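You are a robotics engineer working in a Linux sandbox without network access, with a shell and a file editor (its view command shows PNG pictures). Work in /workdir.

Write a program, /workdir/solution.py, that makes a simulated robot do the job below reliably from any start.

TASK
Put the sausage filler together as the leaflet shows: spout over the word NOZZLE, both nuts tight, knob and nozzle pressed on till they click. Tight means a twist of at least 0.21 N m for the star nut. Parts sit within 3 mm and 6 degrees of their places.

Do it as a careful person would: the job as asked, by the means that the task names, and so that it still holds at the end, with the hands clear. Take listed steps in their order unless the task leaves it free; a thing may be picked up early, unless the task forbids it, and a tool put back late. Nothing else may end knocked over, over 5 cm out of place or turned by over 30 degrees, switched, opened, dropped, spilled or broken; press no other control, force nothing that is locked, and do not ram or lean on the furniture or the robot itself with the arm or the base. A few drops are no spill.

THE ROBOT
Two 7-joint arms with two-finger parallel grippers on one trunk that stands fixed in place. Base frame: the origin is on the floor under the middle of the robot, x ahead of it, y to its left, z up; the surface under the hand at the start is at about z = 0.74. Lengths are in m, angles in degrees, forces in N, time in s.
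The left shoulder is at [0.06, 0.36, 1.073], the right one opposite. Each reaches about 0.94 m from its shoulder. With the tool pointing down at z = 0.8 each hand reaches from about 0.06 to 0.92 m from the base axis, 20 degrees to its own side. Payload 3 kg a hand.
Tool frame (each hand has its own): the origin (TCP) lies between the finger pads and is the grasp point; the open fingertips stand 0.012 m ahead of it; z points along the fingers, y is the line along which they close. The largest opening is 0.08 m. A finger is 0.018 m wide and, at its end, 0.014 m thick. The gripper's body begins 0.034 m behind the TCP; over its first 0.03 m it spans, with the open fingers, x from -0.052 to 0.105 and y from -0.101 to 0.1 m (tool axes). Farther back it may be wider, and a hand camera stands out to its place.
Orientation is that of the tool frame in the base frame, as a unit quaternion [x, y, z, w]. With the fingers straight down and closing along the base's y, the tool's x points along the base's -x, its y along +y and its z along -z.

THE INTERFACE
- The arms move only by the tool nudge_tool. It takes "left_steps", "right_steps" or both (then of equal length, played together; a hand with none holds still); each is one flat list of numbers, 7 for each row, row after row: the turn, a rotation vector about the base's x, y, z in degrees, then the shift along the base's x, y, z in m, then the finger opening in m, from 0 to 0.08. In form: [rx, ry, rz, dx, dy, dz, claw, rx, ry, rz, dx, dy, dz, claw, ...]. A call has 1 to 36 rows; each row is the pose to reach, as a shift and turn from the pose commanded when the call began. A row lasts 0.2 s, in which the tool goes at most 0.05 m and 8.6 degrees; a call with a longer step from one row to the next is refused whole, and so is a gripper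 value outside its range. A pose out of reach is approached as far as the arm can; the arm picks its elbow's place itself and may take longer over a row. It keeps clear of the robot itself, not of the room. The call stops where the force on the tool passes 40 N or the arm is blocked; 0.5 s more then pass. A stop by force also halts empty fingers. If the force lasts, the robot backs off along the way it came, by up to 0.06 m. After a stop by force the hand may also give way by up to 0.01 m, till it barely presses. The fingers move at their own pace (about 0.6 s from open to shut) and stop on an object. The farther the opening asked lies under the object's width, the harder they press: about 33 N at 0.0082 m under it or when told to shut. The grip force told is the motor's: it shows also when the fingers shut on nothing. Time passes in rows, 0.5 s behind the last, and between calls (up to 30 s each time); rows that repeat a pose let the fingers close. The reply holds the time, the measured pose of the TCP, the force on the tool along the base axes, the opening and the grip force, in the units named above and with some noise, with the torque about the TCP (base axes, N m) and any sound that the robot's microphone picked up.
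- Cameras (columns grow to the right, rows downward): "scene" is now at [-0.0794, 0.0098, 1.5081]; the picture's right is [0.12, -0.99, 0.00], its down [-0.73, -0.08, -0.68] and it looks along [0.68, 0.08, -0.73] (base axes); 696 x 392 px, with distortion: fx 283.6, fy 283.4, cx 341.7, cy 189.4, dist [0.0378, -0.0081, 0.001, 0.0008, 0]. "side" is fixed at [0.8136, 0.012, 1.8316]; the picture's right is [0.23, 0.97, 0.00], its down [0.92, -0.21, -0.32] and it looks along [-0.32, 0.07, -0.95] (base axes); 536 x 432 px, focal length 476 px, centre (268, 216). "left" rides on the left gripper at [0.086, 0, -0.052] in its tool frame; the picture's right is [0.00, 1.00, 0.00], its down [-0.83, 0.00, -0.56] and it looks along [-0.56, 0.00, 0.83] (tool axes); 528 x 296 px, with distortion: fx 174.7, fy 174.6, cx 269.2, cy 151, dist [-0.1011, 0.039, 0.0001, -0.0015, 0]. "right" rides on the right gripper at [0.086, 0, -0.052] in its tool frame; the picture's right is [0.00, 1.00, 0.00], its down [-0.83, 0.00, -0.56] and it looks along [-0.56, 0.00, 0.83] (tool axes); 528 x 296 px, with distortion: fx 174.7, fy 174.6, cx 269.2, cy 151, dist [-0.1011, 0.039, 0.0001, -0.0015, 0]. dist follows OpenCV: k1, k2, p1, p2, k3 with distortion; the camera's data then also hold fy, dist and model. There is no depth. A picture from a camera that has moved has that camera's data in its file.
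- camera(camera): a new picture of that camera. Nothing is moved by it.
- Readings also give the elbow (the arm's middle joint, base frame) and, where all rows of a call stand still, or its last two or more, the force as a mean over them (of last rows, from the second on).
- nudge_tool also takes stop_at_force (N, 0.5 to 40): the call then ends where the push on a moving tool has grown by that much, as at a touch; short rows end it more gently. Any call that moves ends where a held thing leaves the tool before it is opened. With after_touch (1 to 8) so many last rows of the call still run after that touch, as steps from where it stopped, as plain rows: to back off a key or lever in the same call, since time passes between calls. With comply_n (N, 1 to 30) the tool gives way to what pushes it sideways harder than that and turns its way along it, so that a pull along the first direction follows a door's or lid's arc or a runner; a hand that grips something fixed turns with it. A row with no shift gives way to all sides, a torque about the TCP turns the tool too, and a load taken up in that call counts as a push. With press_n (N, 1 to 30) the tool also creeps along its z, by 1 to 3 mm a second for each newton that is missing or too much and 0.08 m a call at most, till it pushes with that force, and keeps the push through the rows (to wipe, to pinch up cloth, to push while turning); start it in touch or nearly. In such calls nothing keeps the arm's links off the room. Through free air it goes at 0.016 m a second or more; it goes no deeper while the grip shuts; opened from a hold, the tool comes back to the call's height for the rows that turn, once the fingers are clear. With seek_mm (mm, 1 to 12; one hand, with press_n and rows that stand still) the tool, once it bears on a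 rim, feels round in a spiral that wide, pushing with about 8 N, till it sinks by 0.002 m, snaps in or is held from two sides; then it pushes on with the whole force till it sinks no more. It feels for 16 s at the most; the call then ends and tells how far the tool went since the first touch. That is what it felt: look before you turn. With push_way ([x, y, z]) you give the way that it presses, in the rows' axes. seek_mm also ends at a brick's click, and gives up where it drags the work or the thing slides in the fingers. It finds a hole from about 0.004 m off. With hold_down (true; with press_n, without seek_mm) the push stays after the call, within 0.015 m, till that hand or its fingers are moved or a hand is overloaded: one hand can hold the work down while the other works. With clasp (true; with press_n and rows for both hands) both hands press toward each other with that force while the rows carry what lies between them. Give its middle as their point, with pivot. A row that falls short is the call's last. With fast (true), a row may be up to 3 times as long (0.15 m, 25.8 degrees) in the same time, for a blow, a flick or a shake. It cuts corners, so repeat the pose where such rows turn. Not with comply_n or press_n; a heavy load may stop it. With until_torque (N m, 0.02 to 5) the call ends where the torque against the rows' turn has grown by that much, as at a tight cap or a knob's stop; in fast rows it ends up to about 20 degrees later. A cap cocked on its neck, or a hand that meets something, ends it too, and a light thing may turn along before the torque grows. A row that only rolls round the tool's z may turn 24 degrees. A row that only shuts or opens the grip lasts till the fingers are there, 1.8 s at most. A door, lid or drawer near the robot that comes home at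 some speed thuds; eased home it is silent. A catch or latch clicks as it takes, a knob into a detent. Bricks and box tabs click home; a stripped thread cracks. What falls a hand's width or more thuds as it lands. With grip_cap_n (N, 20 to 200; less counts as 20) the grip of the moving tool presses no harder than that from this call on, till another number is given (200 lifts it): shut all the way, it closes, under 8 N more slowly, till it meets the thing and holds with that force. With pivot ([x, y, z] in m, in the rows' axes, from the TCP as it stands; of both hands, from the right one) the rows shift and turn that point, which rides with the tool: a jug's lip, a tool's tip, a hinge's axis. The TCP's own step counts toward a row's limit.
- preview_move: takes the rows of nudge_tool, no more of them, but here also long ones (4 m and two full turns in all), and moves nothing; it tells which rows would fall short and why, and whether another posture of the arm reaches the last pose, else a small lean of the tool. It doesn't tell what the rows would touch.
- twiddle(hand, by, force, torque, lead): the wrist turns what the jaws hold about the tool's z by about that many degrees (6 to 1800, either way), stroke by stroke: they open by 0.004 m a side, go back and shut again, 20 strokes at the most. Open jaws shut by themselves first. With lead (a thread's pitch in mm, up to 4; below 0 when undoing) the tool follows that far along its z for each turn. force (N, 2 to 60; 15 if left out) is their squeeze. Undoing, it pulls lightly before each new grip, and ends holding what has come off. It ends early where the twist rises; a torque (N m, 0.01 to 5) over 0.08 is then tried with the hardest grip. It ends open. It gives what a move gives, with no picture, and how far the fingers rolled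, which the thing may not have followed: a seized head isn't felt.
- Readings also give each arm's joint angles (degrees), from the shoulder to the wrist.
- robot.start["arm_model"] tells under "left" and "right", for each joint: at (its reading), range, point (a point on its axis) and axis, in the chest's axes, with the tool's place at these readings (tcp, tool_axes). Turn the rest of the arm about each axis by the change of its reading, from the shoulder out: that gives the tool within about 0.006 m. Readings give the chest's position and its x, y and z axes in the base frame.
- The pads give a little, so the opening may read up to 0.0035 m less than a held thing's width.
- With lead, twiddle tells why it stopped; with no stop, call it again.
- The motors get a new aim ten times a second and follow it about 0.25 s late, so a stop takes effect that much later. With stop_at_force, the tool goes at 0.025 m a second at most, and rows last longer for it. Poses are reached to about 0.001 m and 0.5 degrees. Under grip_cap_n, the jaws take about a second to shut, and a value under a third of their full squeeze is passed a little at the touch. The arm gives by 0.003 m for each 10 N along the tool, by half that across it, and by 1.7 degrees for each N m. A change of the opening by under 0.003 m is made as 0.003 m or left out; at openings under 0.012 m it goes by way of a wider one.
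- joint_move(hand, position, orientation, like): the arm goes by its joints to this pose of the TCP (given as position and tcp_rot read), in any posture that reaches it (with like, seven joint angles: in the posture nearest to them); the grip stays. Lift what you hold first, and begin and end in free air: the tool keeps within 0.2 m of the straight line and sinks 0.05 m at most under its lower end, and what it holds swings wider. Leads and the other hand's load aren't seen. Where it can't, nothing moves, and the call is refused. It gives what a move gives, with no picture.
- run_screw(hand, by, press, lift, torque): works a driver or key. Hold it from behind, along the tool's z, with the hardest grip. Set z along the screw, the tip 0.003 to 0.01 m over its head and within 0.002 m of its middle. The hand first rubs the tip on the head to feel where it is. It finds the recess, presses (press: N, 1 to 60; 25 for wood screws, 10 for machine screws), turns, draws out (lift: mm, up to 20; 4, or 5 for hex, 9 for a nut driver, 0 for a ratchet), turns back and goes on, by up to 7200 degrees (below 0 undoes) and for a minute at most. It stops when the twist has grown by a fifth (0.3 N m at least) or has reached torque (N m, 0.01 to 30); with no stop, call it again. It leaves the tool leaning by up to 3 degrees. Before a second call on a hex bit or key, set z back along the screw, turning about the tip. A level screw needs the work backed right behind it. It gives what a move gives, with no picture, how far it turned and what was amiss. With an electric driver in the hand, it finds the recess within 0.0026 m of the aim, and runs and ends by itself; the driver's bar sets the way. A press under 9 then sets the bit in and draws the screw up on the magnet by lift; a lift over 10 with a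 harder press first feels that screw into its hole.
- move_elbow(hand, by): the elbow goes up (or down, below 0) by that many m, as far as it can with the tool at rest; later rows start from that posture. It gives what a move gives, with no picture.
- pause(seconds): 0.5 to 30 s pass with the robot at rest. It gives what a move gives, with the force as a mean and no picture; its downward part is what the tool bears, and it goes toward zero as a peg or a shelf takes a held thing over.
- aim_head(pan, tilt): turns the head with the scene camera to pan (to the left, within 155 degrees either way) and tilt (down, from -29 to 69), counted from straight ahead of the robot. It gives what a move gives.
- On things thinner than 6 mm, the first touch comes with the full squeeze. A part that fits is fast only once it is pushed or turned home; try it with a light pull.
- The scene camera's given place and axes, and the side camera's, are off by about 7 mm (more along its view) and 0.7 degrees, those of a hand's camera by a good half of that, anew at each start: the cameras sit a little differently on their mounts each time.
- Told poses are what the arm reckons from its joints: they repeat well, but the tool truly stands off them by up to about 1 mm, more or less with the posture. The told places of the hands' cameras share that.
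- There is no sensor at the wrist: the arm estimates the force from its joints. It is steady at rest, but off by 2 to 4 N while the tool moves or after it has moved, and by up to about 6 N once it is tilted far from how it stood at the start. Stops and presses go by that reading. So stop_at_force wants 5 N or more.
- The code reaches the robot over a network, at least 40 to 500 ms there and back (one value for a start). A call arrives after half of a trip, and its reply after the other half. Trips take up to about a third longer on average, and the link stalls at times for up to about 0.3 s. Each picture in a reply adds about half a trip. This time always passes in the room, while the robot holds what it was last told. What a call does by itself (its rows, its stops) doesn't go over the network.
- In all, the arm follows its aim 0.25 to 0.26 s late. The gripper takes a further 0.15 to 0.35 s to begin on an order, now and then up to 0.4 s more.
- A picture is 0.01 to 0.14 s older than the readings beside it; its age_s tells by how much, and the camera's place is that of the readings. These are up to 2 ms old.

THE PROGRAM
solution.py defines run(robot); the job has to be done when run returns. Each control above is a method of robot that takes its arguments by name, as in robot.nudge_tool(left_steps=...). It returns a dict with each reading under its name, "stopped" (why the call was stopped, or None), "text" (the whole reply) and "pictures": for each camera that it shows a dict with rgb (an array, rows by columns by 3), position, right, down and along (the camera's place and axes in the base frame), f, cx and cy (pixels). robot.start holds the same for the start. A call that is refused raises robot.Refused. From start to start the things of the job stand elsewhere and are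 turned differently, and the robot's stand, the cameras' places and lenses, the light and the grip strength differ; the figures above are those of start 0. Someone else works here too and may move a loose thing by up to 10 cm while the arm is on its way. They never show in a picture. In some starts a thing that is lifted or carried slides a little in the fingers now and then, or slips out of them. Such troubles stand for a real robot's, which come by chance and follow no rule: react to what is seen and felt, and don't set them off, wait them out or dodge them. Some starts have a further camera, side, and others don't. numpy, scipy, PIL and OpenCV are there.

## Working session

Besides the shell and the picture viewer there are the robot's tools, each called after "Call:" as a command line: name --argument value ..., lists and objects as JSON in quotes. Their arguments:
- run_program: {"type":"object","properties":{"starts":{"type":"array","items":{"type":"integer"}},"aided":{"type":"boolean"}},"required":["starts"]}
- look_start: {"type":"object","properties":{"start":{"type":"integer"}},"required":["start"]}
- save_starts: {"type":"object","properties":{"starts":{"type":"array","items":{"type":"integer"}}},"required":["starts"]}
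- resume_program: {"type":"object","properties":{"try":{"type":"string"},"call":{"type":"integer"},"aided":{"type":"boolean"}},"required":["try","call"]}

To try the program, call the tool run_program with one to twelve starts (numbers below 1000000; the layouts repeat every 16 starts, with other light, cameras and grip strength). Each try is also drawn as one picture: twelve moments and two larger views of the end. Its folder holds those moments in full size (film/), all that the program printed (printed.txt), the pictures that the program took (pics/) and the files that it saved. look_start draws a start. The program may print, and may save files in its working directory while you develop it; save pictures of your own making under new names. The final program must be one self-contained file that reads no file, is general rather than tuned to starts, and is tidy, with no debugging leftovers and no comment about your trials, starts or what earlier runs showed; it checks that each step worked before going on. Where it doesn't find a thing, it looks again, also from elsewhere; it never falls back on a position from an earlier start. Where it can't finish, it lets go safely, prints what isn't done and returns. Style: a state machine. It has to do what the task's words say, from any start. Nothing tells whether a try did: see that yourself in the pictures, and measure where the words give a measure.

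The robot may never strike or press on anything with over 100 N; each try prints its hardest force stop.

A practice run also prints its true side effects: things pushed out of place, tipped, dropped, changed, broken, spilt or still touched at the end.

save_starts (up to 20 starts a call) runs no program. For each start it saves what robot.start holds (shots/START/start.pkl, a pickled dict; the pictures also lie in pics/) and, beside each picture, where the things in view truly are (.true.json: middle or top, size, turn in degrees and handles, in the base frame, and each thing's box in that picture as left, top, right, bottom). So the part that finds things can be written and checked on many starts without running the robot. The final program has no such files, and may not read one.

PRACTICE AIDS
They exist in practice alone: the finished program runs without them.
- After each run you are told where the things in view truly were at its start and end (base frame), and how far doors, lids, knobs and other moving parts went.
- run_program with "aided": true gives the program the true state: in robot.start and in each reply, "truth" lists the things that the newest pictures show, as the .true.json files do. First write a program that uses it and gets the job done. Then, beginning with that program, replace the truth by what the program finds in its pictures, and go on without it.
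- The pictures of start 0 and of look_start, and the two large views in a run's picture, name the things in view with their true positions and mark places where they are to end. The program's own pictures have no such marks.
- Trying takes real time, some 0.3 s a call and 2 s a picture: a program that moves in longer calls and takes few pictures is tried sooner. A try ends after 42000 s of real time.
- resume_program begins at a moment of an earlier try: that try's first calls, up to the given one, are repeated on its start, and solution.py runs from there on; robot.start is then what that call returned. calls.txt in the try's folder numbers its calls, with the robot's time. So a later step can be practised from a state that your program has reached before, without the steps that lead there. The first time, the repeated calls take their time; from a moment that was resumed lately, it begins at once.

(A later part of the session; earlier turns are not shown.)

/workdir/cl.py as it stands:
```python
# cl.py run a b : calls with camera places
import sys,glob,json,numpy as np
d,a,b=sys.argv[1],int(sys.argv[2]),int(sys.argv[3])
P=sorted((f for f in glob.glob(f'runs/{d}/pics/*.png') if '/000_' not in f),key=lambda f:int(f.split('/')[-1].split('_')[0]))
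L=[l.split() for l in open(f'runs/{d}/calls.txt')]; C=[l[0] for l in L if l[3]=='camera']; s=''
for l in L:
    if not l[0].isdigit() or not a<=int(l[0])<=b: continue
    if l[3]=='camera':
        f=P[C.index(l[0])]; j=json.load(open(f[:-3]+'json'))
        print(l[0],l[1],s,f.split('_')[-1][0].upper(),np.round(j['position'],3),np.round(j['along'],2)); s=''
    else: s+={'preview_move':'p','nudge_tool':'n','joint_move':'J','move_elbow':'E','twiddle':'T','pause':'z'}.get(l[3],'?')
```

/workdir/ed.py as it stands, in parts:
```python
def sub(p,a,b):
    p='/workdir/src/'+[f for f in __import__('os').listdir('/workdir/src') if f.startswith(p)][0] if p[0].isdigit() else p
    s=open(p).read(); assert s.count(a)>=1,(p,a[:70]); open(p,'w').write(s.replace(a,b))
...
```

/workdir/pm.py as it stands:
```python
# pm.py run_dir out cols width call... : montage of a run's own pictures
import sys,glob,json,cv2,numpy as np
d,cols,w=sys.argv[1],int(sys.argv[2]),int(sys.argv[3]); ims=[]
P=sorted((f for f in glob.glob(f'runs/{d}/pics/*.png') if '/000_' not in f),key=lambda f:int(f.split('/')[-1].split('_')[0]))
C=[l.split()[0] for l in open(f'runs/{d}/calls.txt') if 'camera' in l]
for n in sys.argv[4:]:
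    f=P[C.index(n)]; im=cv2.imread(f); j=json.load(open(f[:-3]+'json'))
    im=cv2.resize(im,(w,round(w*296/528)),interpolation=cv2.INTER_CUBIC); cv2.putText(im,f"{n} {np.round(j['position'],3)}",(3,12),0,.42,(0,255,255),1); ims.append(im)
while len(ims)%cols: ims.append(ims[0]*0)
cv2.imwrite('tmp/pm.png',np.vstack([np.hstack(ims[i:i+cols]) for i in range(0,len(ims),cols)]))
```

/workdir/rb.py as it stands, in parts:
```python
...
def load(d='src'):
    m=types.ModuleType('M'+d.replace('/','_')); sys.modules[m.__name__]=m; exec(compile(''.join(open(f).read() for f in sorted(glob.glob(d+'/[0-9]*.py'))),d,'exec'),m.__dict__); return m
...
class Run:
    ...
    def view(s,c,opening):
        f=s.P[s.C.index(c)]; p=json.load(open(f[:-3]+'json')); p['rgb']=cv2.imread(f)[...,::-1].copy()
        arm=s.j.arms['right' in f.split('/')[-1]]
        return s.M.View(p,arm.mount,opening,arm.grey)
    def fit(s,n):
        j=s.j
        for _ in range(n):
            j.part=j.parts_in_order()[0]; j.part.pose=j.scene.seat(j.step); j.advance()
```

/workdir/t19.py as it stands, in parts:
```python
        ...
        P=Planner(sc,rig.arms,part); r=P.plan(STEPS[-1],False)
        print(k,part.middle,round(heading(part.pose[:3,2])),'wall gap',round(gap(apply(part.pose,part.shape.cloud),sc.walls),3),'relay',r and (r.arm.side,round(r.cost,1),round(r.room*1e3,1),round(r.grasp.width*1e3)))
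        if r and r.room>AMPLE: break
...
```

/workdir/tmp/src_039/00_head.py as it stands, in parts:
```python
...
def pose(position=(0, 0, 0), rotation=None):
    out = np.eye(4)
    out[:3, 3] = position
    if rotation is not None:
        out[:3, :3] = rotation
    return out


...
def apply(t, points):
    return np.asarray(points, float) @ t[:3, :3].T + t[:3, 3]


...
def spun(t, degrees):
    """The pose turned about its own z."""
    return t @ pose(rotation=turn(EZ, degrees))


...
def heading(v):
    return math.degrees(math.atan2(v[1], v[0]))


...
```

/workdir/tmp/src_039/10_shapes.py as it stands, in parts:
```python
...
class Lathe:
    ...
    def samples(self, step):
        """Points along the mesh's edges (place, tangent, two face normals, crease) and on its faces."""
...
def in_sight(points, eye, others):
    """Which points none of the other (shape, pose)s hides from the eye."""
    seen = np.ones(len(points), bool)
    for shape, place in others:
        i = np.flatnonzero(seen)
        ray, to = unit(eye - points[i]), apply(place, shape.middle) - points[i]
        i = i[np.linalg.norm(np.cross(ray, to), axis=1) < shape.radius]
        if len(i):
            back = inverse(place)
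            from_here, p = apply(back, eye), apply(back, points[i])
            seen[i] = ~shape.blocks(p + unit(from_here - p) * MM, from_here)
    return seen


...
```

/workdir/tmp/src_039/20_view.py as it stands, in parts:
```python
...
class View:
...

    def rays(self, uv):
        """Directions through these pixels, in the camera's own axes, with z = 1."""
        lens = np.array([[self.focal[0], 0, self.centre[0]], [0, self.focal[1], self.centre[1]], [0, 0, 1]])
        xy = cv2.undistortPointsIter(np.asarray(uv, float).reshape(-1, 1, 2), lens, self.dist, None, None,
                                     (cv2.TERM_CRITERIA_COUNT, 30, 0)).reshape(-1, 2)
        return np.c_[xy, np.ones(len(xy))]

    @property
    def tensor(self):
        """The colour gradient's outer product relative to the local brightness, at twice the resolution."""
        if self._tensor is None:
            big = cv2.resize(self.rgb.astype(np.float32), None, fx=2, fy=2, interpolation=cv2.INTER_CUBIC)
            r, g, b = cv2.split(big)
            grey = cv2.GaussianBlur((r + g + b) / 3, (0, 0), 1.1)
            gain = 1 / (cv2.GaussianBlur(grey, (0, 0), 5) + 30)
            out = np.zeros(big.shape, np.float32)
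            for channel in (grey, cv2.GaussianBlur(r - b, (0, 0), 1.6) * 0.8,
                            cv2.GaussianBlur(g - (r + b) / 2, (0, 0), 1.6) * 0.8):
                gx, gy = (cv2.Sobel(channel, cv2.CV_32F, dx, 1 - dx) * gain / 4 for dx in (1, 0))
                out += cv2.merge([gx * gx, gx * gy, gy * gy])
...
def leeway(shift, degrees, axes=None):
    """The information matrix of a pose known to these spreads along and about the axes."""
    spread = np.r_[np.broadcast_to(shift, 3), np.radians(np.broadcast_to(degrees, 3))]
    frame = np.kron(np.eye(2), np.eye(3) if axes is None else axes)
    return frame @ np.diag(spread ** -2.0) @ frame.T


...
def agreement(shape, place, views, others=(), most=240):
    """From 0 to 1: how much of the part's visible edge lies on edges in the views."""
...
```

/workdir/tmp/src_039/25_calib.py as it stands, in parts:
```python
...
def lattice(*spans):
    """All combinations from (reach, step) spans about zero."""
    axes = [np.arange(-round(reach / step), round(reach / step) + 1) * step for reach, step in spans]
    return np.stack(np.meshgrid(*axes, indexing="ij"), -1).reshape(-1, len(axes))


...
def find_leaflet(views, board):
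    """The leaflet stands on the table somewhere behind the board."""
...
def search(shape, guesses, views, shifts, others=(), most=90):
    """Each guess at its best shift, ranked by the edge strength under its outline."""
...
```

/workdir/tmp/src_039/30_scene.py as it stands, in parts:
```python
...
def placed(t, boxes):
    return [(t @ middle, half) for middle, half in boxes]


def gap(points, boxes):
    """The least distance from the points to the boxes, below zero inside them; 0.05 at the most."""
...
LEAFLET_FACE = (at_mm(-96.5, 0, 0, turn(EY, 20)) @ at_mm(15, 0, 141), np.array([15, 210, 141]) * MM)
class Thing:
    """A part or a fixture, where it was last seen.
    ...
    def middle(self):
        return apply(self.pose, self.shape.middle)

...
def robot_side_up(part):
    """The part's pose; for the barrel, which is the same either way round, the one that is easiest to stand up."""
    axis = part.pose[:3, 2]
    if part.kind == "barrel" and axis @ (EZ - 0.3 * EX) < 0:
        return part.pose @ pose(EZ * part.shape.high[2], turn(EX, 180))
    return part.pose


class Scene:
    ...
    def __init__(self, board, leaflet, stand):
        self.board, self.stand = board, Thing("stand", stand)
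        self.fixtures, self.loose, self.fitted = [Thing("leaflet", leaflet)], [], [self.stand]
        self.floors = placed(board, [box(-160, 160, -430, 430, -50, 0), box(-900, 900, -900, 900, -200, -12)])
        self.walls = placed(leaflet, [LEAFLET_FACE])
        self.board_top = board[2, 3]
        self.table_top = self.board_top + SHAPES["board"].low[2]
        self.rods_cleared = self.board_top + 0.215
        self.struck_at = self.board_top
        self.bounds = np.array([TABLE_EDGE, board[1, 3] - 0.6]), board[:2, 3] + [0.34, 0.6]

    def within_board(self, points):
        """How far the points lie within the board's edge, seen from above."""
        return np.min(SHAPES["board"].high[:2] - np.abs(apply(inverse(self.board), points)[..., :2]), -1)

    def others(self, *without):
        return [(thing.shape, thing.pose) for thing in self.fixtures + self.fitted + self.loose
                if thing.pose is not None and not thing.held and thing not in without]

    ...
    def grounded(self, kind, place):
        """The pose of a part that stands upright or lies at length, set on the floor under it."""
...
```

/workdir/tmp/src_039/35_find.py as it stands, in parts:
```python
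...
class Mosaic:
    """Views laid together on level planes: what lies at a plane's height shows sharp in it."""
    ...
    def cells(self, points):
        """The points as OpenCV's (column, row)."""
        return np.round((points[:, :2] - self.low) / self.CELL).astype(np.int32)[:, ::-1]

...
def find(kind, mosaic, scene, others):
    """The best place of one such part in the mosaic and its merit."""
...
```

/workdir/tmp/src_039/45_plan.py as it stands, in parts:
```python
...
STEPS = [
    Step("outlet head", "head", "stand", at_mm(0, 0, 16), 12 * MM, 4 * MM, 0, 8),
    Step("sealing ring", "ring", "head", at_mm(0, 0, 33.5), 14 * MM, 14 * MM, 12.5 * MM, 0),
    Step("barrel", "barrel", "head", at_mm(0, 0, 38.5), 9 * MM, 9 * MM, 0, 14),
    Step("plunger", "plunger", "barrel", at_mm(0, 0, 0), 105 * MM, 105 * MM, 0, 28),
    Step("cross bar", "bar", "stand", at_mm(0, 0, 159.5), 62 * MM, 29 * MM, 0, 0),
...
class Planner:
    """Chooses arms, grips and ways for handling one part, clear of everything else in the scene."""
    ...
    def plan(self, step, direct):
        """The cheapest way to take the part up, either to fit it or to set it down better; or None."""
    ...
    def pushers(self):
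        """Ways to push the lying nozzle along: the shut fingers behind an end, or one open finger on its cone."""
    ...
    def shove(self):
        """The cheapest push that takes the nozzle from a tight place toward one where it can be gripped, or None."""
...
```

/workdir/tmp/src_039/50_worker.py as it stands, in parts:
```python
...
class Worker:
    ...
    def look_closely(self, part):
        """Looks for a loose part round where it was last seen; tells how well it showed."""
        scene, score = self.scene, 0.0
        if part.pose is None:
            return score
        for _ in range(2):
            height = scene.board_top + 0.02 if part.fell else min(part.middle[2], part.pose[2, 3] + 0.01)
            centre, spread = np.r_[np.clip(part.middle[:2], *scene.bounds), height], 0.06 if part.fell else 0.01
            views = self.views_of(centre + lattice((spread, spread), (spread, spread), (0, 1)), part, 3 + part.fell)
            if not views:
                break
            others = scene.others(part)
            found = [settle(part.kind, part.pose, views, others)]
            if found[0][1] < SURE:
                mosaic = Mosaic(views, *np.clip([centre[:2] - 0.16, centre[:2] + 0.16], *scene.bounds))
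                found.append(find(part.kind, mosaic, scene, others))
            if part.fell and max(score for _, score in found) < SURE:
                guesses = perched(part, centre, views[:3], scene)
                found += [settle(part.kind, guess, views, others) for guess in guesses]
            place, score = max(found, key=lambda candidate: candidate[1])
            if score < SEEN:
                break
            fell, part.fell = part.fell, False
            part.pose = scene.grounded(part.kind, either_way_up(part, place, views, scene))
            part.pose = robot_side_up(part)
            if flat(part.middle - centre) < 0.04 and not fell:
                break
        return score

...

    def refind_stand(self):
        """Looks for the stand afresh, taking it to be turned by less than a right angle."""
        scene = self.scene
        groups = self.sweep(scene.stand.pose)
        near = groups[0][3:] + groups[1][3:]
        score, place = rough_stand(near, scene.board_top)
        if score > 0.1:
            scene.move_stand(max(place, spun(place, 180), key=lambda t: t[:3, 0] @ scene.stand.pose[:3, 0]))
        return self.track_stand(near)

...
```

```bash
cd /workdir && python3 cl.py 039_start85 30 1350 | awk '{print}' | cut -c1-80 | sed -n 1,230p | awk 'NR<=175'
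```

```text
33 65.3 pnn R [ 0.485 -0.4    0.947] [ 0.42  0.24 -0.87]
36 68.0 pn R [ 0.555 -0.351  0.972] [ 0.07 -0.   -1.  ]
39 70.6 pn R [ 0.486 -0.302  0.946] [ 0.42 -0.25 -0.87]
43 76.6 pnn R [ 0.302 -0.315  0.954] [ 0.06  0.04 -1.  ]
46 81.2 pn R [ 0.394 -0.446  1.042] [-0.24  0.42 -0.87]
49 84.5 pn R [ 0.475 -0.308  1.042] [-0.49  0.   -0.87]
53 92.8 pnn R [ 0.273 -0.285  0.94 ] [ 0.24  0.42 -0.88]
56 95.1 pn R [ 0.313 -0.214  0.965] [ 0.04  0.06 -1.  ]
59 98.5 pn R [ 0.224 -0.202  0.939] [ 0.49  0.01 -0.87]
63 103.2 pnn R [ 0.331 -0.35   0.938] [ 0.43  0.25 -0.87]
66 105.5 pn R [ 0.404 -0.307  0.963] [ 0.06  0.03 -1.  ]
69 108.9 pn R [ 0.417 -0.398  0.938] [-0.    0.49 -0.87]
74 126.5 pnpn L [0.531 0.237 1.002] [-0.02 -0.56 -0.83]
76 128.6 n L [0.53  0.237 0.912] [-0.02 -0.57 -0.82]
78 130.0 n L [0.528 0.237 0.877] [-0.01 -0.57 -0.82]
84 138.7 nnnnn L [0.529 0.237 0.878] [-0.01 -0.57 -0.82]
89 149.7 pnnn L [0.452 0.016 0.911] [ 0.01 -0.57 -0.82]
93 156.2 nnn L [0.512 0.018 0.89 ] [ 0.01 -0.58 -0.82]
96 158.7 nn L [0.513 0.019 0.884] [ 0.   -0.58 -0.81]
103 167.5 nnnnnn L [0.513 0.019 0.867] [ 0.   -0.58 -0.81]
106 172.2 nn L [0.513 0.02  0.911] [ 0.   -0.58 -0.81]
111 182.1 pnpn R [ 0.539 -0.091  1.053] [ 0.    0.07 -1.  ]
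114 187.0 pn R [ 0.412 -0.072  1.021] [ 0.49 -0.   -0.87]
130 220.9 pnnnnnnnnnpnnpn L [0.374 0.238 1.001] [ 0.29 -0.49 -0.82]
132 223.2 n L [0.375 0.238 0.887] [ 0.28 -0.48 -0.83]
134 224.5 n L [0.375 0.239 0.852] [ 0.28 -0.49 -0.83]
140 233.4 nnnnn L [0.375 0.239 0.851] [ 0.28 -0.49 -0.82]
145 244.3 pnnn L [0.511 0.017 0.957] [-0.   -0.57 -0.82]
149 252.4 nnn L [0.572 0.017 0.894] [ 0.   -0.55 -0.83]
152 255.8 nn L [0.571 0.016 0.887] [-0.   -0.56 -0.83]
159 266.2 nnnnnn L [0.57  0.017 0.924] [ 0.   -0.56 -0.83]
164 276.6 pnpn R [ 0.544 -0.088  1.064] [-0.    0.07 -1.  ]
167 280.9 pn R [ 0.417 -0.069  1.03 ] [ 0.49  0.   -0.87]
172 289.8 pnpn L [0.565 0.309 1.002] [ 0.49 -0.27 -0.83]
174 291.2 n L [0.565 0.31  0.962] [ 0.49 -0.28 -0.82]
176 292.6 n L [0.565 0.309 0.928] [ 0.48 -0.28 -0.83]
182 301.5 nnnnn L [0.565 0.31  0.927] [ 0.49 -0.28 -0.82]
186 309.0 pnn L [0.561 0.005 0.981] [ 0.28 -0.49 -0.82]
189 313.6 nn L [0.501 0.006 0.975] [ 0.29 -0.5  -0.82]
192 316.3 nn L [0.502 0.005 0.97 ] [ 0.28 -0.49 -0.82]
198 324.8 nnnnn L [0.502 0.005 0.956] [ 0.29 -0.5  -0.82]
201 329.6 nn L [0.502 0.007 0.998] [ 0.29 -0.5  -0.82]
206 339.1 pnpn R [ 0.496 -0.153  1.036] [ 0.24  0.42 -0.87]
209 341.8 pn R [ 0.545 -0.085  1.06 ] [ 0.    0.08 -1.  ]
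212 345.4 pn R [ 0.337 -0.048  1.065] [ 0.15  0.53 -0.83]
214 346.8 n R [ 0.337 -0.05   1.024] [ 0.15  0.54 -0.83]
216 348.3 n R [ 0.336 -0.05   0.989] [ 0.15  0.54 -0.83]
222 357.1 nnnnn R [ 0.336 -0.051  0.989] [ 0.16  0.54 -0.82]
226 362.8 pnn R [ 0.45  -0.114  1.139] [ 0.29  0.48 -0.83]
230 368.4 nnn R [ 0.502 -0.144  1.134] [ 0.28  0.48 -0.83]
233 371.1 nn R [ 0.502 -0.143  1.129] [ 0.28  0.48 -0.83]
248 397.9 nnnnnnnnnnnnnn R [ 0.502 -0.145  1.063] [ 0.28  0.49 -0.83]
251 401.8 pn R [ 0.544 -0.087  1.057] [ 0.    0.07 -1.  ]
254 404.1 pn R [ 0.544 -0.17   1.032] [ 0.    0.48 -0.88]
257 409.2 pn R [ 0.571 -0.402  0.933] [-0.01  0.57 -0.82]
259 410.7 n R [ 0.57  -0.401  0.894] [-0.    0.56 -0.83]
261 412.1 n R [ 0.57  -0.403  0.858] [ 0.    0.56 -0.83]
267 421.0 nnnnn R [ 0.571 -0.403  0.858] [-0.    0.57 -0.82]
270 428.3 pn R [ 0.604 -0.123  1.056] [ 0.    0.56 -0.83]
274 434.4 nnn R [ 0.546 -0.122  1.053] [ 0.    0.56 -0.83]
277 437.1 nn R [ 0.546 -0.123  1.046] [-0.    0.56 -0.83]
282 448.7 nnnn R [ 0.545 -0.123  0.98 ] [-0.    0.57 -0.82]
285 452.9 nn R [ 0.546 -0.123  1.025] [-0.    0.57 -0.82]
288 457.0 pn R [ 0.532 -0.079  1.117] [ 0.06  0.03 -1.  ]
291 460.5 pn R [ 0.545 -0.169  1.092] [-0.01  0.49 -0.87]
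294 468.1 pn R [ 0.533 -0.188  0.931] [ 0.54 -0.16 -0.83]
296 469.6 n R [ 0.533 -0.189  0.892] [ 0.54 -0.16 -0.83]
298 471.0 n R [ 0.532 -0.189  0.857] [ 0.54 -0.15 -0.83]
303 478.8 nnnn R [ 0.531 -0.188  0.856] [ 0.54 -0.16 -0.82]
306 485.1 pn R [ 0.554 -0.176  1.069] [ 0.28  0.48 -0.83]
310 491.2 nnn R [ 0.502 -0.145  1.062] [ 0.28  0.49 -0.82]
313 494.3 nn R [ 0.502 -0.145  1.057] [ 0.28  0.48 -0.83]
320 510.6 nnnnnn R [ 0.502 -0.146  0.993] [ 0.28  0.49 -0.82]
323 515.1 nn R [ 0.502 -0.146  1.038] [ 0.28  0.49 -0.82]
326 519.4 pn R [ 0.53  -0.069  1.123] [ 0.08 -0.   -1.  ]
329 523.6 pn R [ 0.545 -0.167  1.099] [-0.    0.48 -0.88]
332 528.8 pn R [ 0.285 -0.278  0.927] [ 0.28  0.49 -0.83]
334 530.2 n R [ 0.283 -0.277  0.888] [ 0.28  0.48 -0.83]
336 531.6 n R [ 0.282 -0.278  0.853] [ 0.28  0.48 -0.83]
342 540.4 nnnnn R [ 0.283 -0.278  0.852] [ 0.28  0.48 -0.83]
346 546.9 pnn R [ 0.425 -0.187  1.031] [ 0.4   0.4  -0.82]
349 551.8 nn R [ 0.485 -0.187  1.026] [ 0.4   0.4  -0.82]
352 554.8 nn R [ 0.484 -0.186  1.02 ] [ 0.4   0.4  -0.82]
358 564.7 nnnnn R [ 0.484 -0.19   1.006] [ 0.4   0.41 -0.82]
362 588.3 Tnn R [ 0.523 -0.044  1.052] [ 0.15 -0.54 -0.83]
365 594.8 pn R [ 0.538 -0.138  1.134] [ 0.03  0.06 -1.  ]
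368 597.5 pn R [ 0.545 -0.223  1.11 ] [ 0.    0.48 -0.87]
371 602.4 pn R [ 0.606 -0.177  1.045] [-0.44  0.35 -0.83]
376 608.0 nnnn R [ 0.607 -0.179  1.007] [-0.44  0.35 -0.83]
379 653.6 nT R [ 0.472 -0.069  1.003] [ 0.43 -0.35 -0.83]
383 705.1 nnT R [ 0.472 -0.069  0.999] [ 0.44 -0.36 -0.83]
387 732.8 nnT R [ 0.505 -0.203  1.   ] [ 0.21  0.51 -0.83]
391 740.1 npn R [ 0.289 -0.156  0.952] [ 0.13 -0.2  -0.97]
394 745.6 pn R [ 0.276 -0.286  0.936] [ 0.24  0.43 -0.87]
397 747.8 pn R [ 0.318 -0.213  0.961] [ 0.04  0.06 -1.  ]
400 751.4 pn R [ 0.226 -0.201  0.936] [ 0.49  0.   -0.87]
403 755.6 pn R [ 0.302 -0.316  0.955] [ 0.06  0.04 -1.  ]
406 759.9 pn R [ 0.394 -0.447  1.044] [-0.24  0.42 -0.87]
409 763.2 pn R [ 0.475 -0.309  1.042] [-0.49 -0.   -0.87]
415 784.9 pnnpn L [ 0.223 -0.306  0.911] [ 0.56 -0.01 -0.83]
417 786.3 n L [ 0.226 -0.303  0.875] [ 0.52  0.   -0.85]
419 787.7 n L [ 0.229 -0.304  0.846] [ 0.48  0.03 -0.88]
425 796.5 nnnnn L [ 0.229 -0.306  0.845] [ 0.48  0.05 -0.88]
433 812.2 pnnpnpn R [ 0.306 -0.295  0.971] [ 0.06  0.04 -1.  ]
437 818.9 pnn R [ 0.447 -0.288  0.999] [-0.49  0.   -0.87]
440 823.1 pn R [ 0.319 -0.449  1.06 ] [-0.    0.49 -0.87]
443 829.2 pn R [ 0.24  -0.148  1.061] [ 0.24 -0.42 -0.87]
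446 837.1 pn R [ 0.307 -0.329  0.941] [ 0.42  0.25 -0.87]
449 839.4 pn R [ 0.38  -0.288  0.967] [ 0.06  0.03 -1.  ]
452 842.9 pn R [ 0.392 -0.378  0.942] [-0.    0.49 -0.87]
457 852.6 pnpn L [0.421 0.273 1.124] [ 0.25  0.01 -0.97]
460 855.4 pn L [0.486 0.217 1.116] [ 0.23  0.23 -0.95]
463 860.5 pn L [0.425 0.317 1.116] [ 0.11 -0.31 -0.94]
466 863.6 pn L [0.51  0.076 1.124] [ 0.15 -0.19 -0.97]
469 866.9 pn L [0.372 0.013 1.11 ] [ 0.16  0.   -0.99]
472 869.3 pn L [0.335 0.054 1.11 ] [ 0.56 -0.   -0.83]
477 876.3 pnpn R [ 0.42  -0.408  1.124] [ 0.25  0.01 -0.97]
480 879.1 pn R [ 0.486 -0.349  1.117] [ 0.23 -0.23 -0.95]
483 884.2 pn R [ 0.425 -0.448  1.116] [ 0.11  0.31 -0.94]
486 887.2 pn R [ 0.51  -0.209  1.125] [ 0.16  0.19 -0.97]
489 890.5 pn R [ 0.373 -0.146  1.11 ] [ 0.16  0.   -0.99]
492 892.8 pn R [ 0.335 -0.186  1.111] [ 0.56 -0.   -0.83]
497 905.9 pnpn L [0.328 0.336 0.966] [ 0.06 -0.04 -1.  ]
500 910.1 pn L [0.404 0.439 0.994] [-0.24 -0.42 -0.87]
503 913.6 pn L [0.467 0.329 0.993] [-0.49 -0.01 -0.87]
507 922.6 pnn L [0.422 0.274 1.124] [ 0.24 -0.   -0.97]
510 925.5 pn L [0.486 0.216 1.116] [ 0.23  0.23 -0.94]
513 930.6 pn L [0.425 0.316 1.115] [ 0.11 -0.31 -0.94]
516 934.3 pn L [0.51  0.076 1.126] [ 0.16 -0.19 -0.97]
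519 937.6 pn L [0.372 0.013 1.11 ] [ 0.16  0.   -0.99]
522 939.8 pn L [0.334 0.053 1.111] [ 0.56 -0.   -0.83]
527 946.9 pnpn R [ 0.421 -0.407  1.124] [ 0.25 -0.   -0.97]
530 949.8 pn R [ 0.486 -0.35   1.116] [ 0.23 -0.23 -0.95]
533 954.8 pn R [ 0.426 -0.449  1.116] [ 0.11  0.31 -0.94]
536 957.9 pn R [ 0.509 -0.208  1.125] [ 0.16  0.19 -0.97]
539 961.1 pn R [ 0.373 -0.147  1.11 ] [ 0.16 -0.   -0.99]
542 963.4 pn R [ 0.335 -0.186  1.111] [ 0.56  0.   -0.83]
545 972.4 pn R [ 0.374 -0.452  0.937] [ 0.49 -0.01 -0.87]
548 975.7 pn R [ 0.423 -0.368  0.939] [ 0.24 -0.42 -0.87]
551 979.1 pn R [ 0.458 -0.452  0.964] [ 0.07 -0.   -1.  ]
554 988.5 pn R [ 0.402 -0.347  0.94 ] [-0.05  0.33 -0.94]
556 989.9 n R [ 0.408 -0.352  0.894] [-0.09  0.41 -0.91]
558 991.4 n R [ 0.413 -0.356  0.855] [-0.13  0.45 -0.88]
569 1011.4 nnnnnnnpnn R [ 0.346 -0.196  0.937] [ 0.24 -0.43 -0.87]
572 1015.7 pn R [ 0.311 -0.33   0.937] [ 0.42  0.25 -0.87]
575 1018.0 pn R [ 0.383 -0.288  0.963] [ 0.06  0.04 -1.  ]
580 1027.5 pnpn L [0.421 0.272 1.125] [ 0.24  0.   -0.97]
583 1030.3 pn L [0.486 0.216 1.115] [ 0.23  0.23 -0.94]
586 1035.4 pn L [0.425 0.316 1.117] [ 0.11 -0.31 -0.94]
589 1039.1 pn L [0.509 0.076 1.124] [ 0.16 -0.19 -0.97]
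592 1042.4 pn L [0.374 0.014 1.111] [ 0.16 -0.   -0.99]
595 1044.9 pn L [0.334 0.053 1.111] [ 0.56 -0.   -0.83]
601 1057.0 pnJpn R [ 0.421 -0.406  1.124] [ 0.25 -0.   -0.97]
604 1059.9 pn R [ 0.486 -0.35   1.116] [ 0.24 -0.23 -0.94]
607 1064.9 pn R [ 0.425 -0.449  1.116] [ 0.11  0.31 -0.95]
610 1068.0 pn R [ 0.511 -0.209  1.124] [ 0.16  0.19 -0.97]
613 1071.2 pn R [ 0.372 -0.147  1.11 ] [ 0.16 -0.   -0.99]
616 1073.5 pn R [ 0.334 -0.186  1.112] [ 0.56  0.   -0.83]
621 1086.9 pnpn L [0.327 0.339 0.965] [ 0.05 -0.04 -1.  ]
624 1091.1 pn L [0.404 0.441 0.992] [-0.24 -0.43 -0.87]
627 1094.4 pn L [0.466 0.331 0.991] [-0.49  0.   -0.87]
631 1103.5 pnn L [0.42  0.274 1.124] [ 0.25 -0.   -0.97]
634 1106.4 pn L [0.485 0.217 1.117] [ 0.23  0.23 -0.95]
637 1111.4 pn L [0.424 0.316 1.116] [ 0.11 -0.31 -0.95]
640 1114.5 pn L [0.509 0.075 1.124] [ 0.16 -0.19 -0.97]
643 1117.8 pn L [0.372 0.013 1.112] [ 0.16  0.   -0.99]
646 1120.1 pn L [0.334 0.054 1.111] [ 0.56 -0.   -0.83]
651 1127.1 pnpn R [ 0.42  -0.407  1.124] [ 0.25 -0.   -0.97]
654 1130.0 pn R [ 0.486 -0.35   1.117] [ 0.23 -0.23 -0.95]
657 1135.0 pn R [ 0.425 -0.45   1.116] [ 0.11  0.31 -0.94]
660 1138.0 pn R [ 0.509 -0.209  1.124] [ 0.16  0.19 -0.97]
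663 1141.5 pn R [ 0.371 -0.147  1.111] [ 0.16 -0.   -0.99]
666 1143.8 pn R [ 0.334 -0.187  1.112] [ 0.56  0.   -0.83]
671 1157.0 pnpn L [0.326 0.31  0.966] [ 0.07 -0.04 -1.  ]
674 1161.3 pn L [0.404 0.413 0.993] [-0.25 -0.42 -0.87]
```

View /workdir/runs/039_start85/film.png

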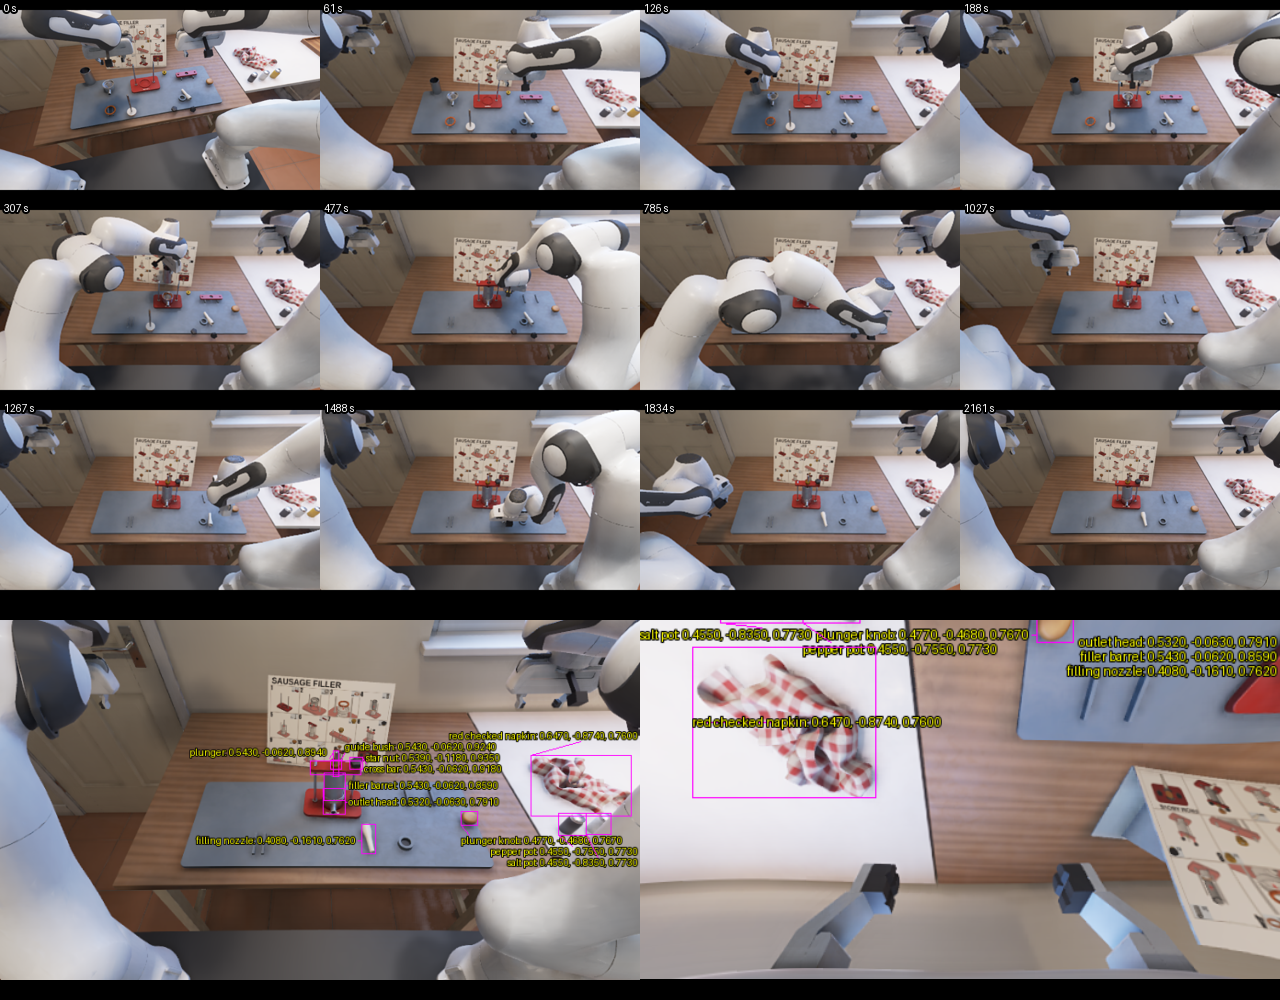

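```bash
cd /workdir && python3 pm.py 039_start85 3 528 403 409 415 417 419 425 433 437 440 2>&1 | tail -1; sed -n 409,434p runs/039_start85/calls.txt | tr '\n' ';'; ls runs/039_start85/film; grep -l "" runs/0{30,31,32,37,38}_start{21,37,53,69}/printed.txt 2>/dev/null
```

```text
409 763.2 s camera;410 770.6 s preview_move;411 776.0 s nudge_tool;412 777.9 s nudge_tool;413 778.0 s preview_move;414 784.8 s nudge_tool;415 784.9 s camera;416 786.2 s nudge_tool;417 786.3 s camera;418 787.6 s nudge_tool;419 787.7 s camera;420 788.8 s nudge_tool;421 789.8 s nudge_tool;422 792.8 s nudge_tool;423 794.4 s nudge_tool;424 796.4 s nudge_tool;425 796.5 s camera;426 797.6 s preview_move;427 799.1 s nudge_tool;428 801.9 s nudge_tool;429 802.3 s preview_move;430 808.3 s nudge_tool;431 808.5 s preview_move;432 812.1 s nudge_tool;433 812.2 s camera;434 812.4 s preview_move;00_0s.png
01_61s.png
02_126s.png
03_188s.png
04_307s.png
05_477s.png
06_785s.png
07_1027s.png
08_1267s.png
09_1488s.png
10_1834s.png
11_2161s.png
runs/030_start21/printed.txt
runs/031_start37/printed.txt
runs/037_start53/printed.txt
runs/038_start69/printed.txt
```

View /workdir/tmp/pm.png

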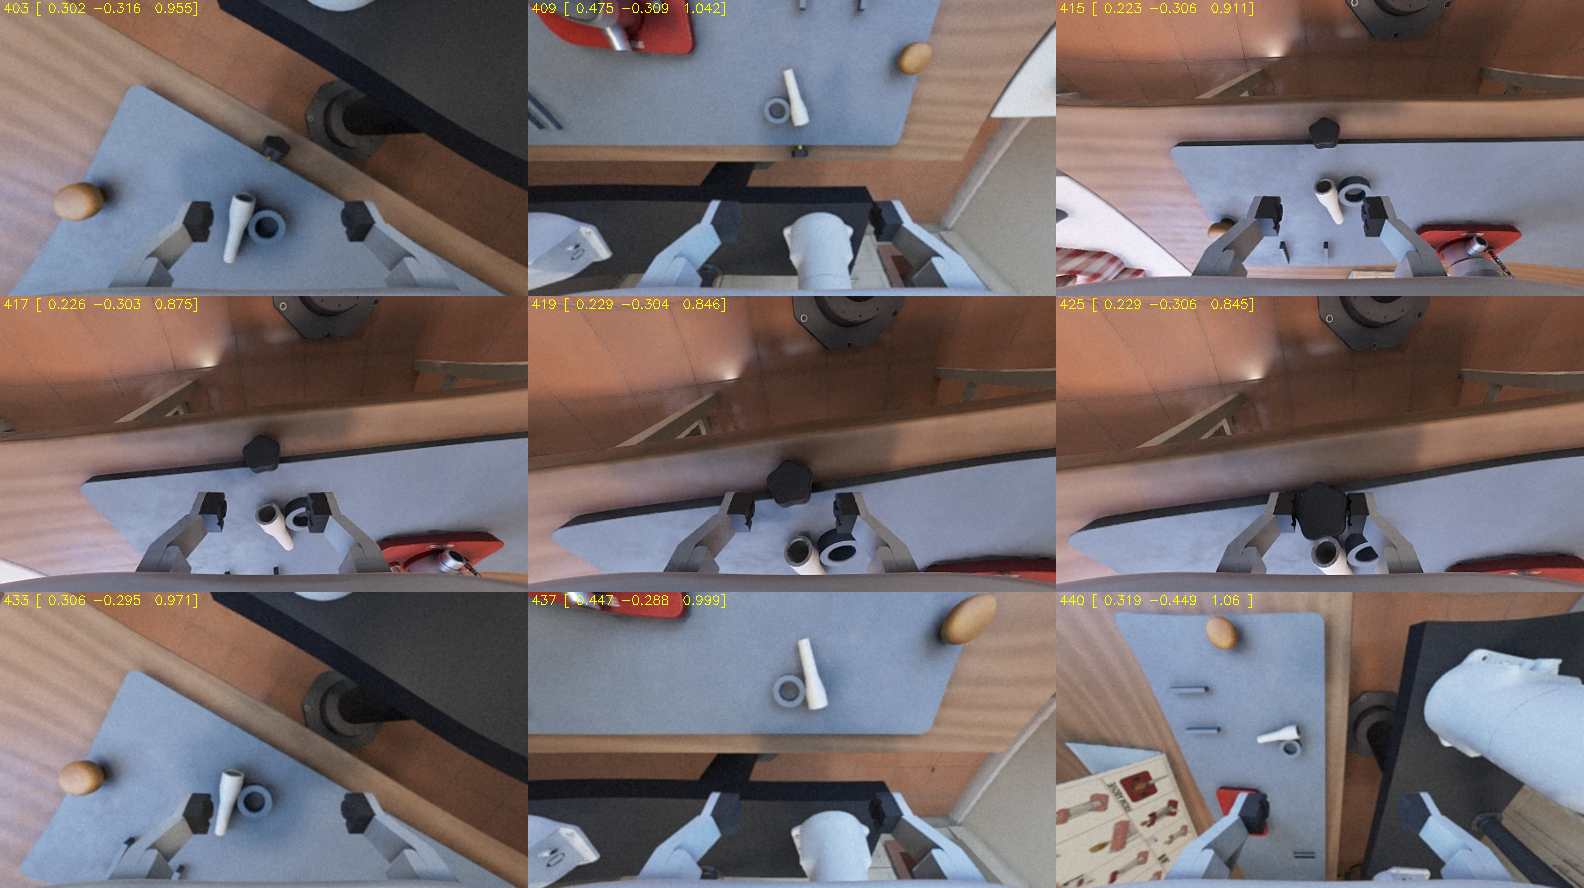

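```bash
cd /workdir && export OMP_NUM_THREADS=1 && grep -n "def find_leaflet" -A22 src/25_calib.py; grep -n "^class Shape" -A32 src/10_shapes.py; grep -n "^def fit" -A6 src/20_view.py;  grep -n "^def search" -A6 src/20_view.py; cat > t61.py <<'EOF'
import rb,numpy as np,time,pickle
M=rb.load('src'); r=rb.Run('039_start84',M); j=r.j; sc=j.scene
lf=sc.fixtures[0]
def show(t,p,views): print(t,p[:3,3].round(4),round(M.heading(p[:3,0]),2),round(M.agreement(lf.shape,p,views,sc.others(lf)),3))
for vs in ([33,36,41],[44,46,48],[59,62,66],[624,627,631]):
    views=[r.view(c,.08) for c in vs]
    show('old',lf.pose,views); show('  find',M.find_leaflet(views,sc.board),views)
EOF
python3 t61.py
```

```text
116:def find_leaflet(views, board):
117-    """The leaflet stands on the table somewhere behind the board."""
118-    shape = SHAPES["leaflet"]
119-    behind = board @ pose([SHAPES["board"].high[0] + shape.high[0] + 0.07, 0, SHAPES["board"].low[2]])
120-    guesses = [spun(behind, yaw) for yaw in range(-20, 21, 2)]
121-    leaflet = search(shape, guesses, views[::2], lattice((0.08, 0.004), (0.132, 0.006), (0, 1)), most=60)[0]
122-    return fit(shape, leaflet, views, leeway([0.01, 0.01, 0.001], [0.1, 0.1, 2]))
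123-
124-
125-def facing_the_word(views, stand):
126-    """The stand's pose with its -x toward the white word NOZZLE on the plate."""
127-    def whiteness(place):
128-        points = apply(place, lattice((4 * MM, MM), (20 * MM, MM), (0, 1)) + [-45 * MM, 0, PLATE_TOP])
129-        return -np.mean(np.vstack([view.tones(points[view.sees(points)]) for view in views])[:, 1])
130-
131-    return max((stand, spun(stand, 180)), key=whiteness)
132-
133-
134-def search(shape, guesses, views, shifts, others=(), most=90):
135-    """Each guess at its best shift, ranked by the edge strength under its outline."""
136-    ranked = []
137-    for place in guesses:
138-        votes, count = np.zeros(len(shifts)), 5
87:class Shape:
88-    """A rigid part made of lathes, with the edges and faces that a camera can see of it."""
89-
90-    def __init__(self, lathes, step=1.5 * MM):
91-        self.lathes = lathes
92-        sampled = [lathe.samples(step) for lathe in lathes]
93-        edges = np.vstack([e for e, _ in sampled])
94-        self.points, self.tangent, self.face_a, self.face_b = (edges[:, k:k + 3] for k in (0, 3, 6, 9))
95-        self.crease = edges[:, 12] > 0
96-        self.hole = np.concatenate([np.full(len(e), not lathe.solid) for lathe, (e, _) in zip(lathes, sampled)])
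97-        self.skin = np.vstack([f for lathe, (_, f) in zip(lathes, sampled) if lathe.solid])
98-        self.painted = np.vstack([f for lathe, (_, f) in zip(lathes, sampled) if lathe.paint] or [self.skin])
99-        low, high = self.points.min(0), self.points.max(0)
100-        self.middle, self.radius = (low + high) / 2, np.linalg.norm(high - low) / 2
101-        self.cloud = self.points[np.unique(np.round(self.points / (4 * MM)), axis=0, return_index=True)[1]]
102-        self.low, self.high = low, high
103-
104-    def blocks(self, points, eye):
105-        hidden = np.zeros(len(points), bool)
106-        for lathe in self.lathes:
107-            if lathe.solid:
108-                hidden |= lathe.blocks(points, eye)
109-        return hidden
110-
111-    def contour(self, eye, most):
112-        """Points and tangents of the edges seen from the eye, and which of them are silhouette."""
113-        ray = eye - self.points
114-        a, b = np.sum(ray * self.face_a, 1) > 0, np.sum(ray * self.face_b, 1) > 0
115-        i = np.flatnonzero((a != b) | (self.crease & a))
116-        i = i[::max(1, round(len(i) / most))]
117-        lifted = self.points[i] + 0.5 * MM * (unit(self.face_a[i] + self.face_b[i]) + unit(ray[i]))
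118-        i = i[~self.blocks(lifted, eye)]
119-        return self.points[i], self.tangent[i], (a != b)[i] & ~self.hole[i]
169:def fit(shape, guess, views, prior, others=(), reaches=(5, 4, 3, 2, 1.5, 1.2), most=240, pivot=None):
170-    """Moves the part from the guess till its edges lie on those in the views."""
171-    pivot = shape.middle if pivot is None else pivot
172-    place = guess
173-    for reach in reaches:
174-        centre = apply(place, pivot)
175-        away = np.r_[centre - apply(guess, pivot), rotvec(place[:3, :3] @ guess[:3, :3].T)]
old [0.8935 0.0529 0.742 ] 1.31 0.34
  find [0.8917 0.0642 0.7421] 1.24 0.485
old [0.8935 0.0529 0.742 ] 1.31 0.268
  find [0.8383 0.0165 0.7403] 0.02 0.474
old [0.8935 0.0529 0.742 ] 1.31 0.161
  find [0.9046 0.0572 0.7426] 4.39 0.556
old [0.8935 0.0529 0.742 ] 1.31 0.148
  find [0.9055 0.0574 0.7415] 4.33 0.397
```

```bash
cd /workdir && export OMP_NUM_THREADS=1 && cat ed.py
python3 - <<'EOF'
from ed import *
sub('10', '''        self.lathes = lathes
        sampled = [lathe.samples(step) for lathe in lathes]
''','''        sampled = [lathe.samples(step) for lathe in lathes]
        self.lathes, self.pieces = lathes, [e[:, :3] for e, _ in sampled]
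''')
sub('35', '''        for shape, place in others:
            cv2.fillConvexPoly(taken, cv2.convexHull(self.cells(apply(place, shape.cloud))), 1)
''','''        for shape, place in others:
            for piece in shape.pieces:
                cv2.fillConvexPoly(taken, cv2.convexHull(self.cells(apply(place, piece))), 1)
''')
sub('30', '''        self.board, self.stand = board, Thing("stand", stand)
        self.fixtures, self.loose, self.fitted = [Thing("leaflet", leaflet)], [], [self.stand]
''','''        self.board, self.stand, self.leaflet = board, Thing("stand", stand), Thing("leaflet", leaflet)
        self.fixtures, self.loose, self.fitted = [self.leaflet], [], [self.stand]
''')
sub('30', '''        self.walls = placed(leaflet, [LEAFLET_FACE])
''','')
sub('30', '''    def within_board(self, points):''','''    @property
    def walls(self):
        return placed(self.leaflet.pose, [LEAFLET_FACE])

    def within_board(self, points):''')
sub('50', '''            part.pose = robot_side_up(part)
''','''            part.pose = robot_side_up(part)
            if gap(apply(part.pose, part.shape.cloud), scene.walls) < 0:
                self.track_leaflet(views)
''')
sub('50', '''    def refind_stand(self):''','''    def track_leaflet(self, views):
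        """Refines the place of the leaflet, which is so light that a part may push it back."""
        leaflet, others = self.scene.leaflet, self.scene.others(self.scene.leaflet)
        place = search(leaflet.shape, [spun(leaflet.pose, yaw) for yaw in range(-8, 9)], views,
                       lattice((0.03, 0.002), (0.016, 0.004), (0, 1)), others, 60)[0]
        place = fit(leaflet.shape, place, views, leeway([0.01, 0.01, 0.001], [0.1, 0.1, 2]), others)
        score, before = (agreement(leaflet.shape, t, views, others) for t in (place, leaflet.pose))
        if score > 1.2 * before:
            leaflet.pose = place

    def refind_stand(self):''')
EOF
cat > t60.py <<'EOF'
import rb,numpy as np,time,pickle
M=rb.load('src'); r=rb.Run('039_start84',M); j=r.j; sc=j.scene
noz=[t for t in sc.loose if t.kind=='nozzle'][0]
def rep(tag,vs):
    views=[r.view(c,.08) for c in vs]
    mos=M.Mosaic(views,noz.middle[:2]-.16,noz.middle[:2]+.16)
    p,s=M.find('nozzle',mos,sc,sc.others(noz)); noz.pose=sc.grounded('nozzle',p)
    t=time.time(); j.track_leaflet(views); print('leaflet',sc.leaflet.pose[:3,3].round(4),M.heading(sc.leaflet.pose[:3,0]),time.time()-t)
    print(tag,noz.middle.round(4),round(noz.tilt,1),round(M.heading(noz.pose[:3,2]),1),s, 'wall gap',M.gap(M.apply(noz.pose,noz.shape.cloud),sc.walls))
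    P=M.Planner(sc,j.arms,noz); t=time.time()
    pl=P.plan(M.STEPS[-1],False); print(' plan',pl and (pl.cost,pl.room))
    ps=sorted(P.pushers(),key=lambda p:p.cost); print(' pushers',sum(p.cost<1e9 for p in ps),[(float(round(p.cost,1)),p.opening,round(M.heading(p.shift))) for p in ps[:8]])
    sh=P.shove(); print(' shove',sh and (sh.cost,sh.opening,sh.shift),time.time()-t)
rep('before',[33,36,41]); rep('after',[59,62,66]); rep('end',[624,627,631])
EOF
python3 t60.py
cat > t62.py <<'EOF'
import rb,numpy as np,time,sys
M=rb.load('src'); r=rb.Run('039_start78',M); j=r.j; sc=j.scene; r.fit(4)
bar=[t for t in sc.loose if t.kind=='bar'][0]
for vs in ([297,300,303],[306,309,312]):
    views=[r.view(c,.08) for c in vs]
    p,s=M.find('bar',M.Mosaic(views,bar.middle[:2]-.16,bar.middle[:2]+.16),sc,sc.others(bar)); print(sc.grounded('bar',p)[:3,3],s)
EOF
python3 t62.py
```

```text
def sub(p,a,b):
    p='/workdir/src/'+[f for f in __import__('os').listdir('/workdir/src') if f.startswith(p)][0] if p[0].isdigit() else p
    s=open(p).read(); assert s.count(a)>=1,(p,a[:70]); open(p,'w').write(s.replace(a,b))
def redef(p,name,new,indent='    '):
    """replace a whole def (method by default) by new text"""
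    import re,os
    p='/workdir/src/'+[f for f in os.listdir('/workdir/src') if f.startswith(p)][0]; s=open(p).read()
    m=re.search(r'^'+indent+r'def '+name+r'\(.*\n(?:(?:'+indent+r' .*)?\n)*',s,re.M); assert m,name
    old=m.group(0); tail=old[len(old.rstrip('\n')):]
    open(p,'w').write(s[:m.start()]+(new.strip('\n')+tail if new.strip() else '')+s[m.end():])
leaflet [0.8908 0.055  0.744 ] 1.228119049292468 0.12429499626159668
before [ 0.7787 -0.0647  0.7513] 95.5 98.8 0.4628718214991402 wall gap 0.0028207513276100986
 plan None
 pushers 11 [(8.2, 0.08, -81), (8.2, 0.0, 99), (8.9, 0.045, -81), (9.8, 0.08, -81), (10.1, 0.0, 99), (10.5, 0.08, -81), (12.2, 0.08, -81), (13.1, 0.045, -81)]
 shove (np.float64(17.970727424856854), 0.045, array([ 0.00379688, -0.0568734 ,  0.        ])) 6.997471332550049
leaflet [0.9037 0.057  0.7446] 4.295096909911195 0.12827253341674805
after [ 0.7929 -0.0803  0.7513] 95.5 115.7 0.49502664886547026 wall gap -0.00032901467846641747
 plan None
 pushers 8 [(9.6, 0.08, -64), (12.5, 0.045, -64), (12.7, 0.08, -64), (13.9, 0.045, -64), (14.4, 0.08, -64), (14.6, 0.045, -64), (16.6, 0.045, -64), (19.9, 0.08, -64)]
 shove (np.float64(19.843838007501454), 0.045, array([ 0.0056785 , -0.05671644,  0.        ])) 5.783058166503906
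leaflet [0.9037 0.057  0.7446] 4.295096909911195 0.12744927406311035
end [ 0.7929 -0.0797  0.7513] 95.5 115.4 0.4779951181829761 wall gap -0.0002071772745563527
 plan None
 pushers 6 [(9.6, 0.08, -65), (12.4, 0.045, -65), (12.6, 0.08, -65), (13.0, 0.045, -65), (15.7, 0.045, -65), (20.3, 0.08, -65), (inf, 0.0, 115), (inf, 0.0, -65)]
 shove (np.float64(19.770926910550628), 0.045, array([ 0.00537884, -0.05674564,  0.        ])) 5.6176347732543945
[ 0.6194043  -0.24670892  0.76654019] 0.33234317106864236
[ 0.61981168 -0.24675634  0.76654019] 0.3018238788349959
```

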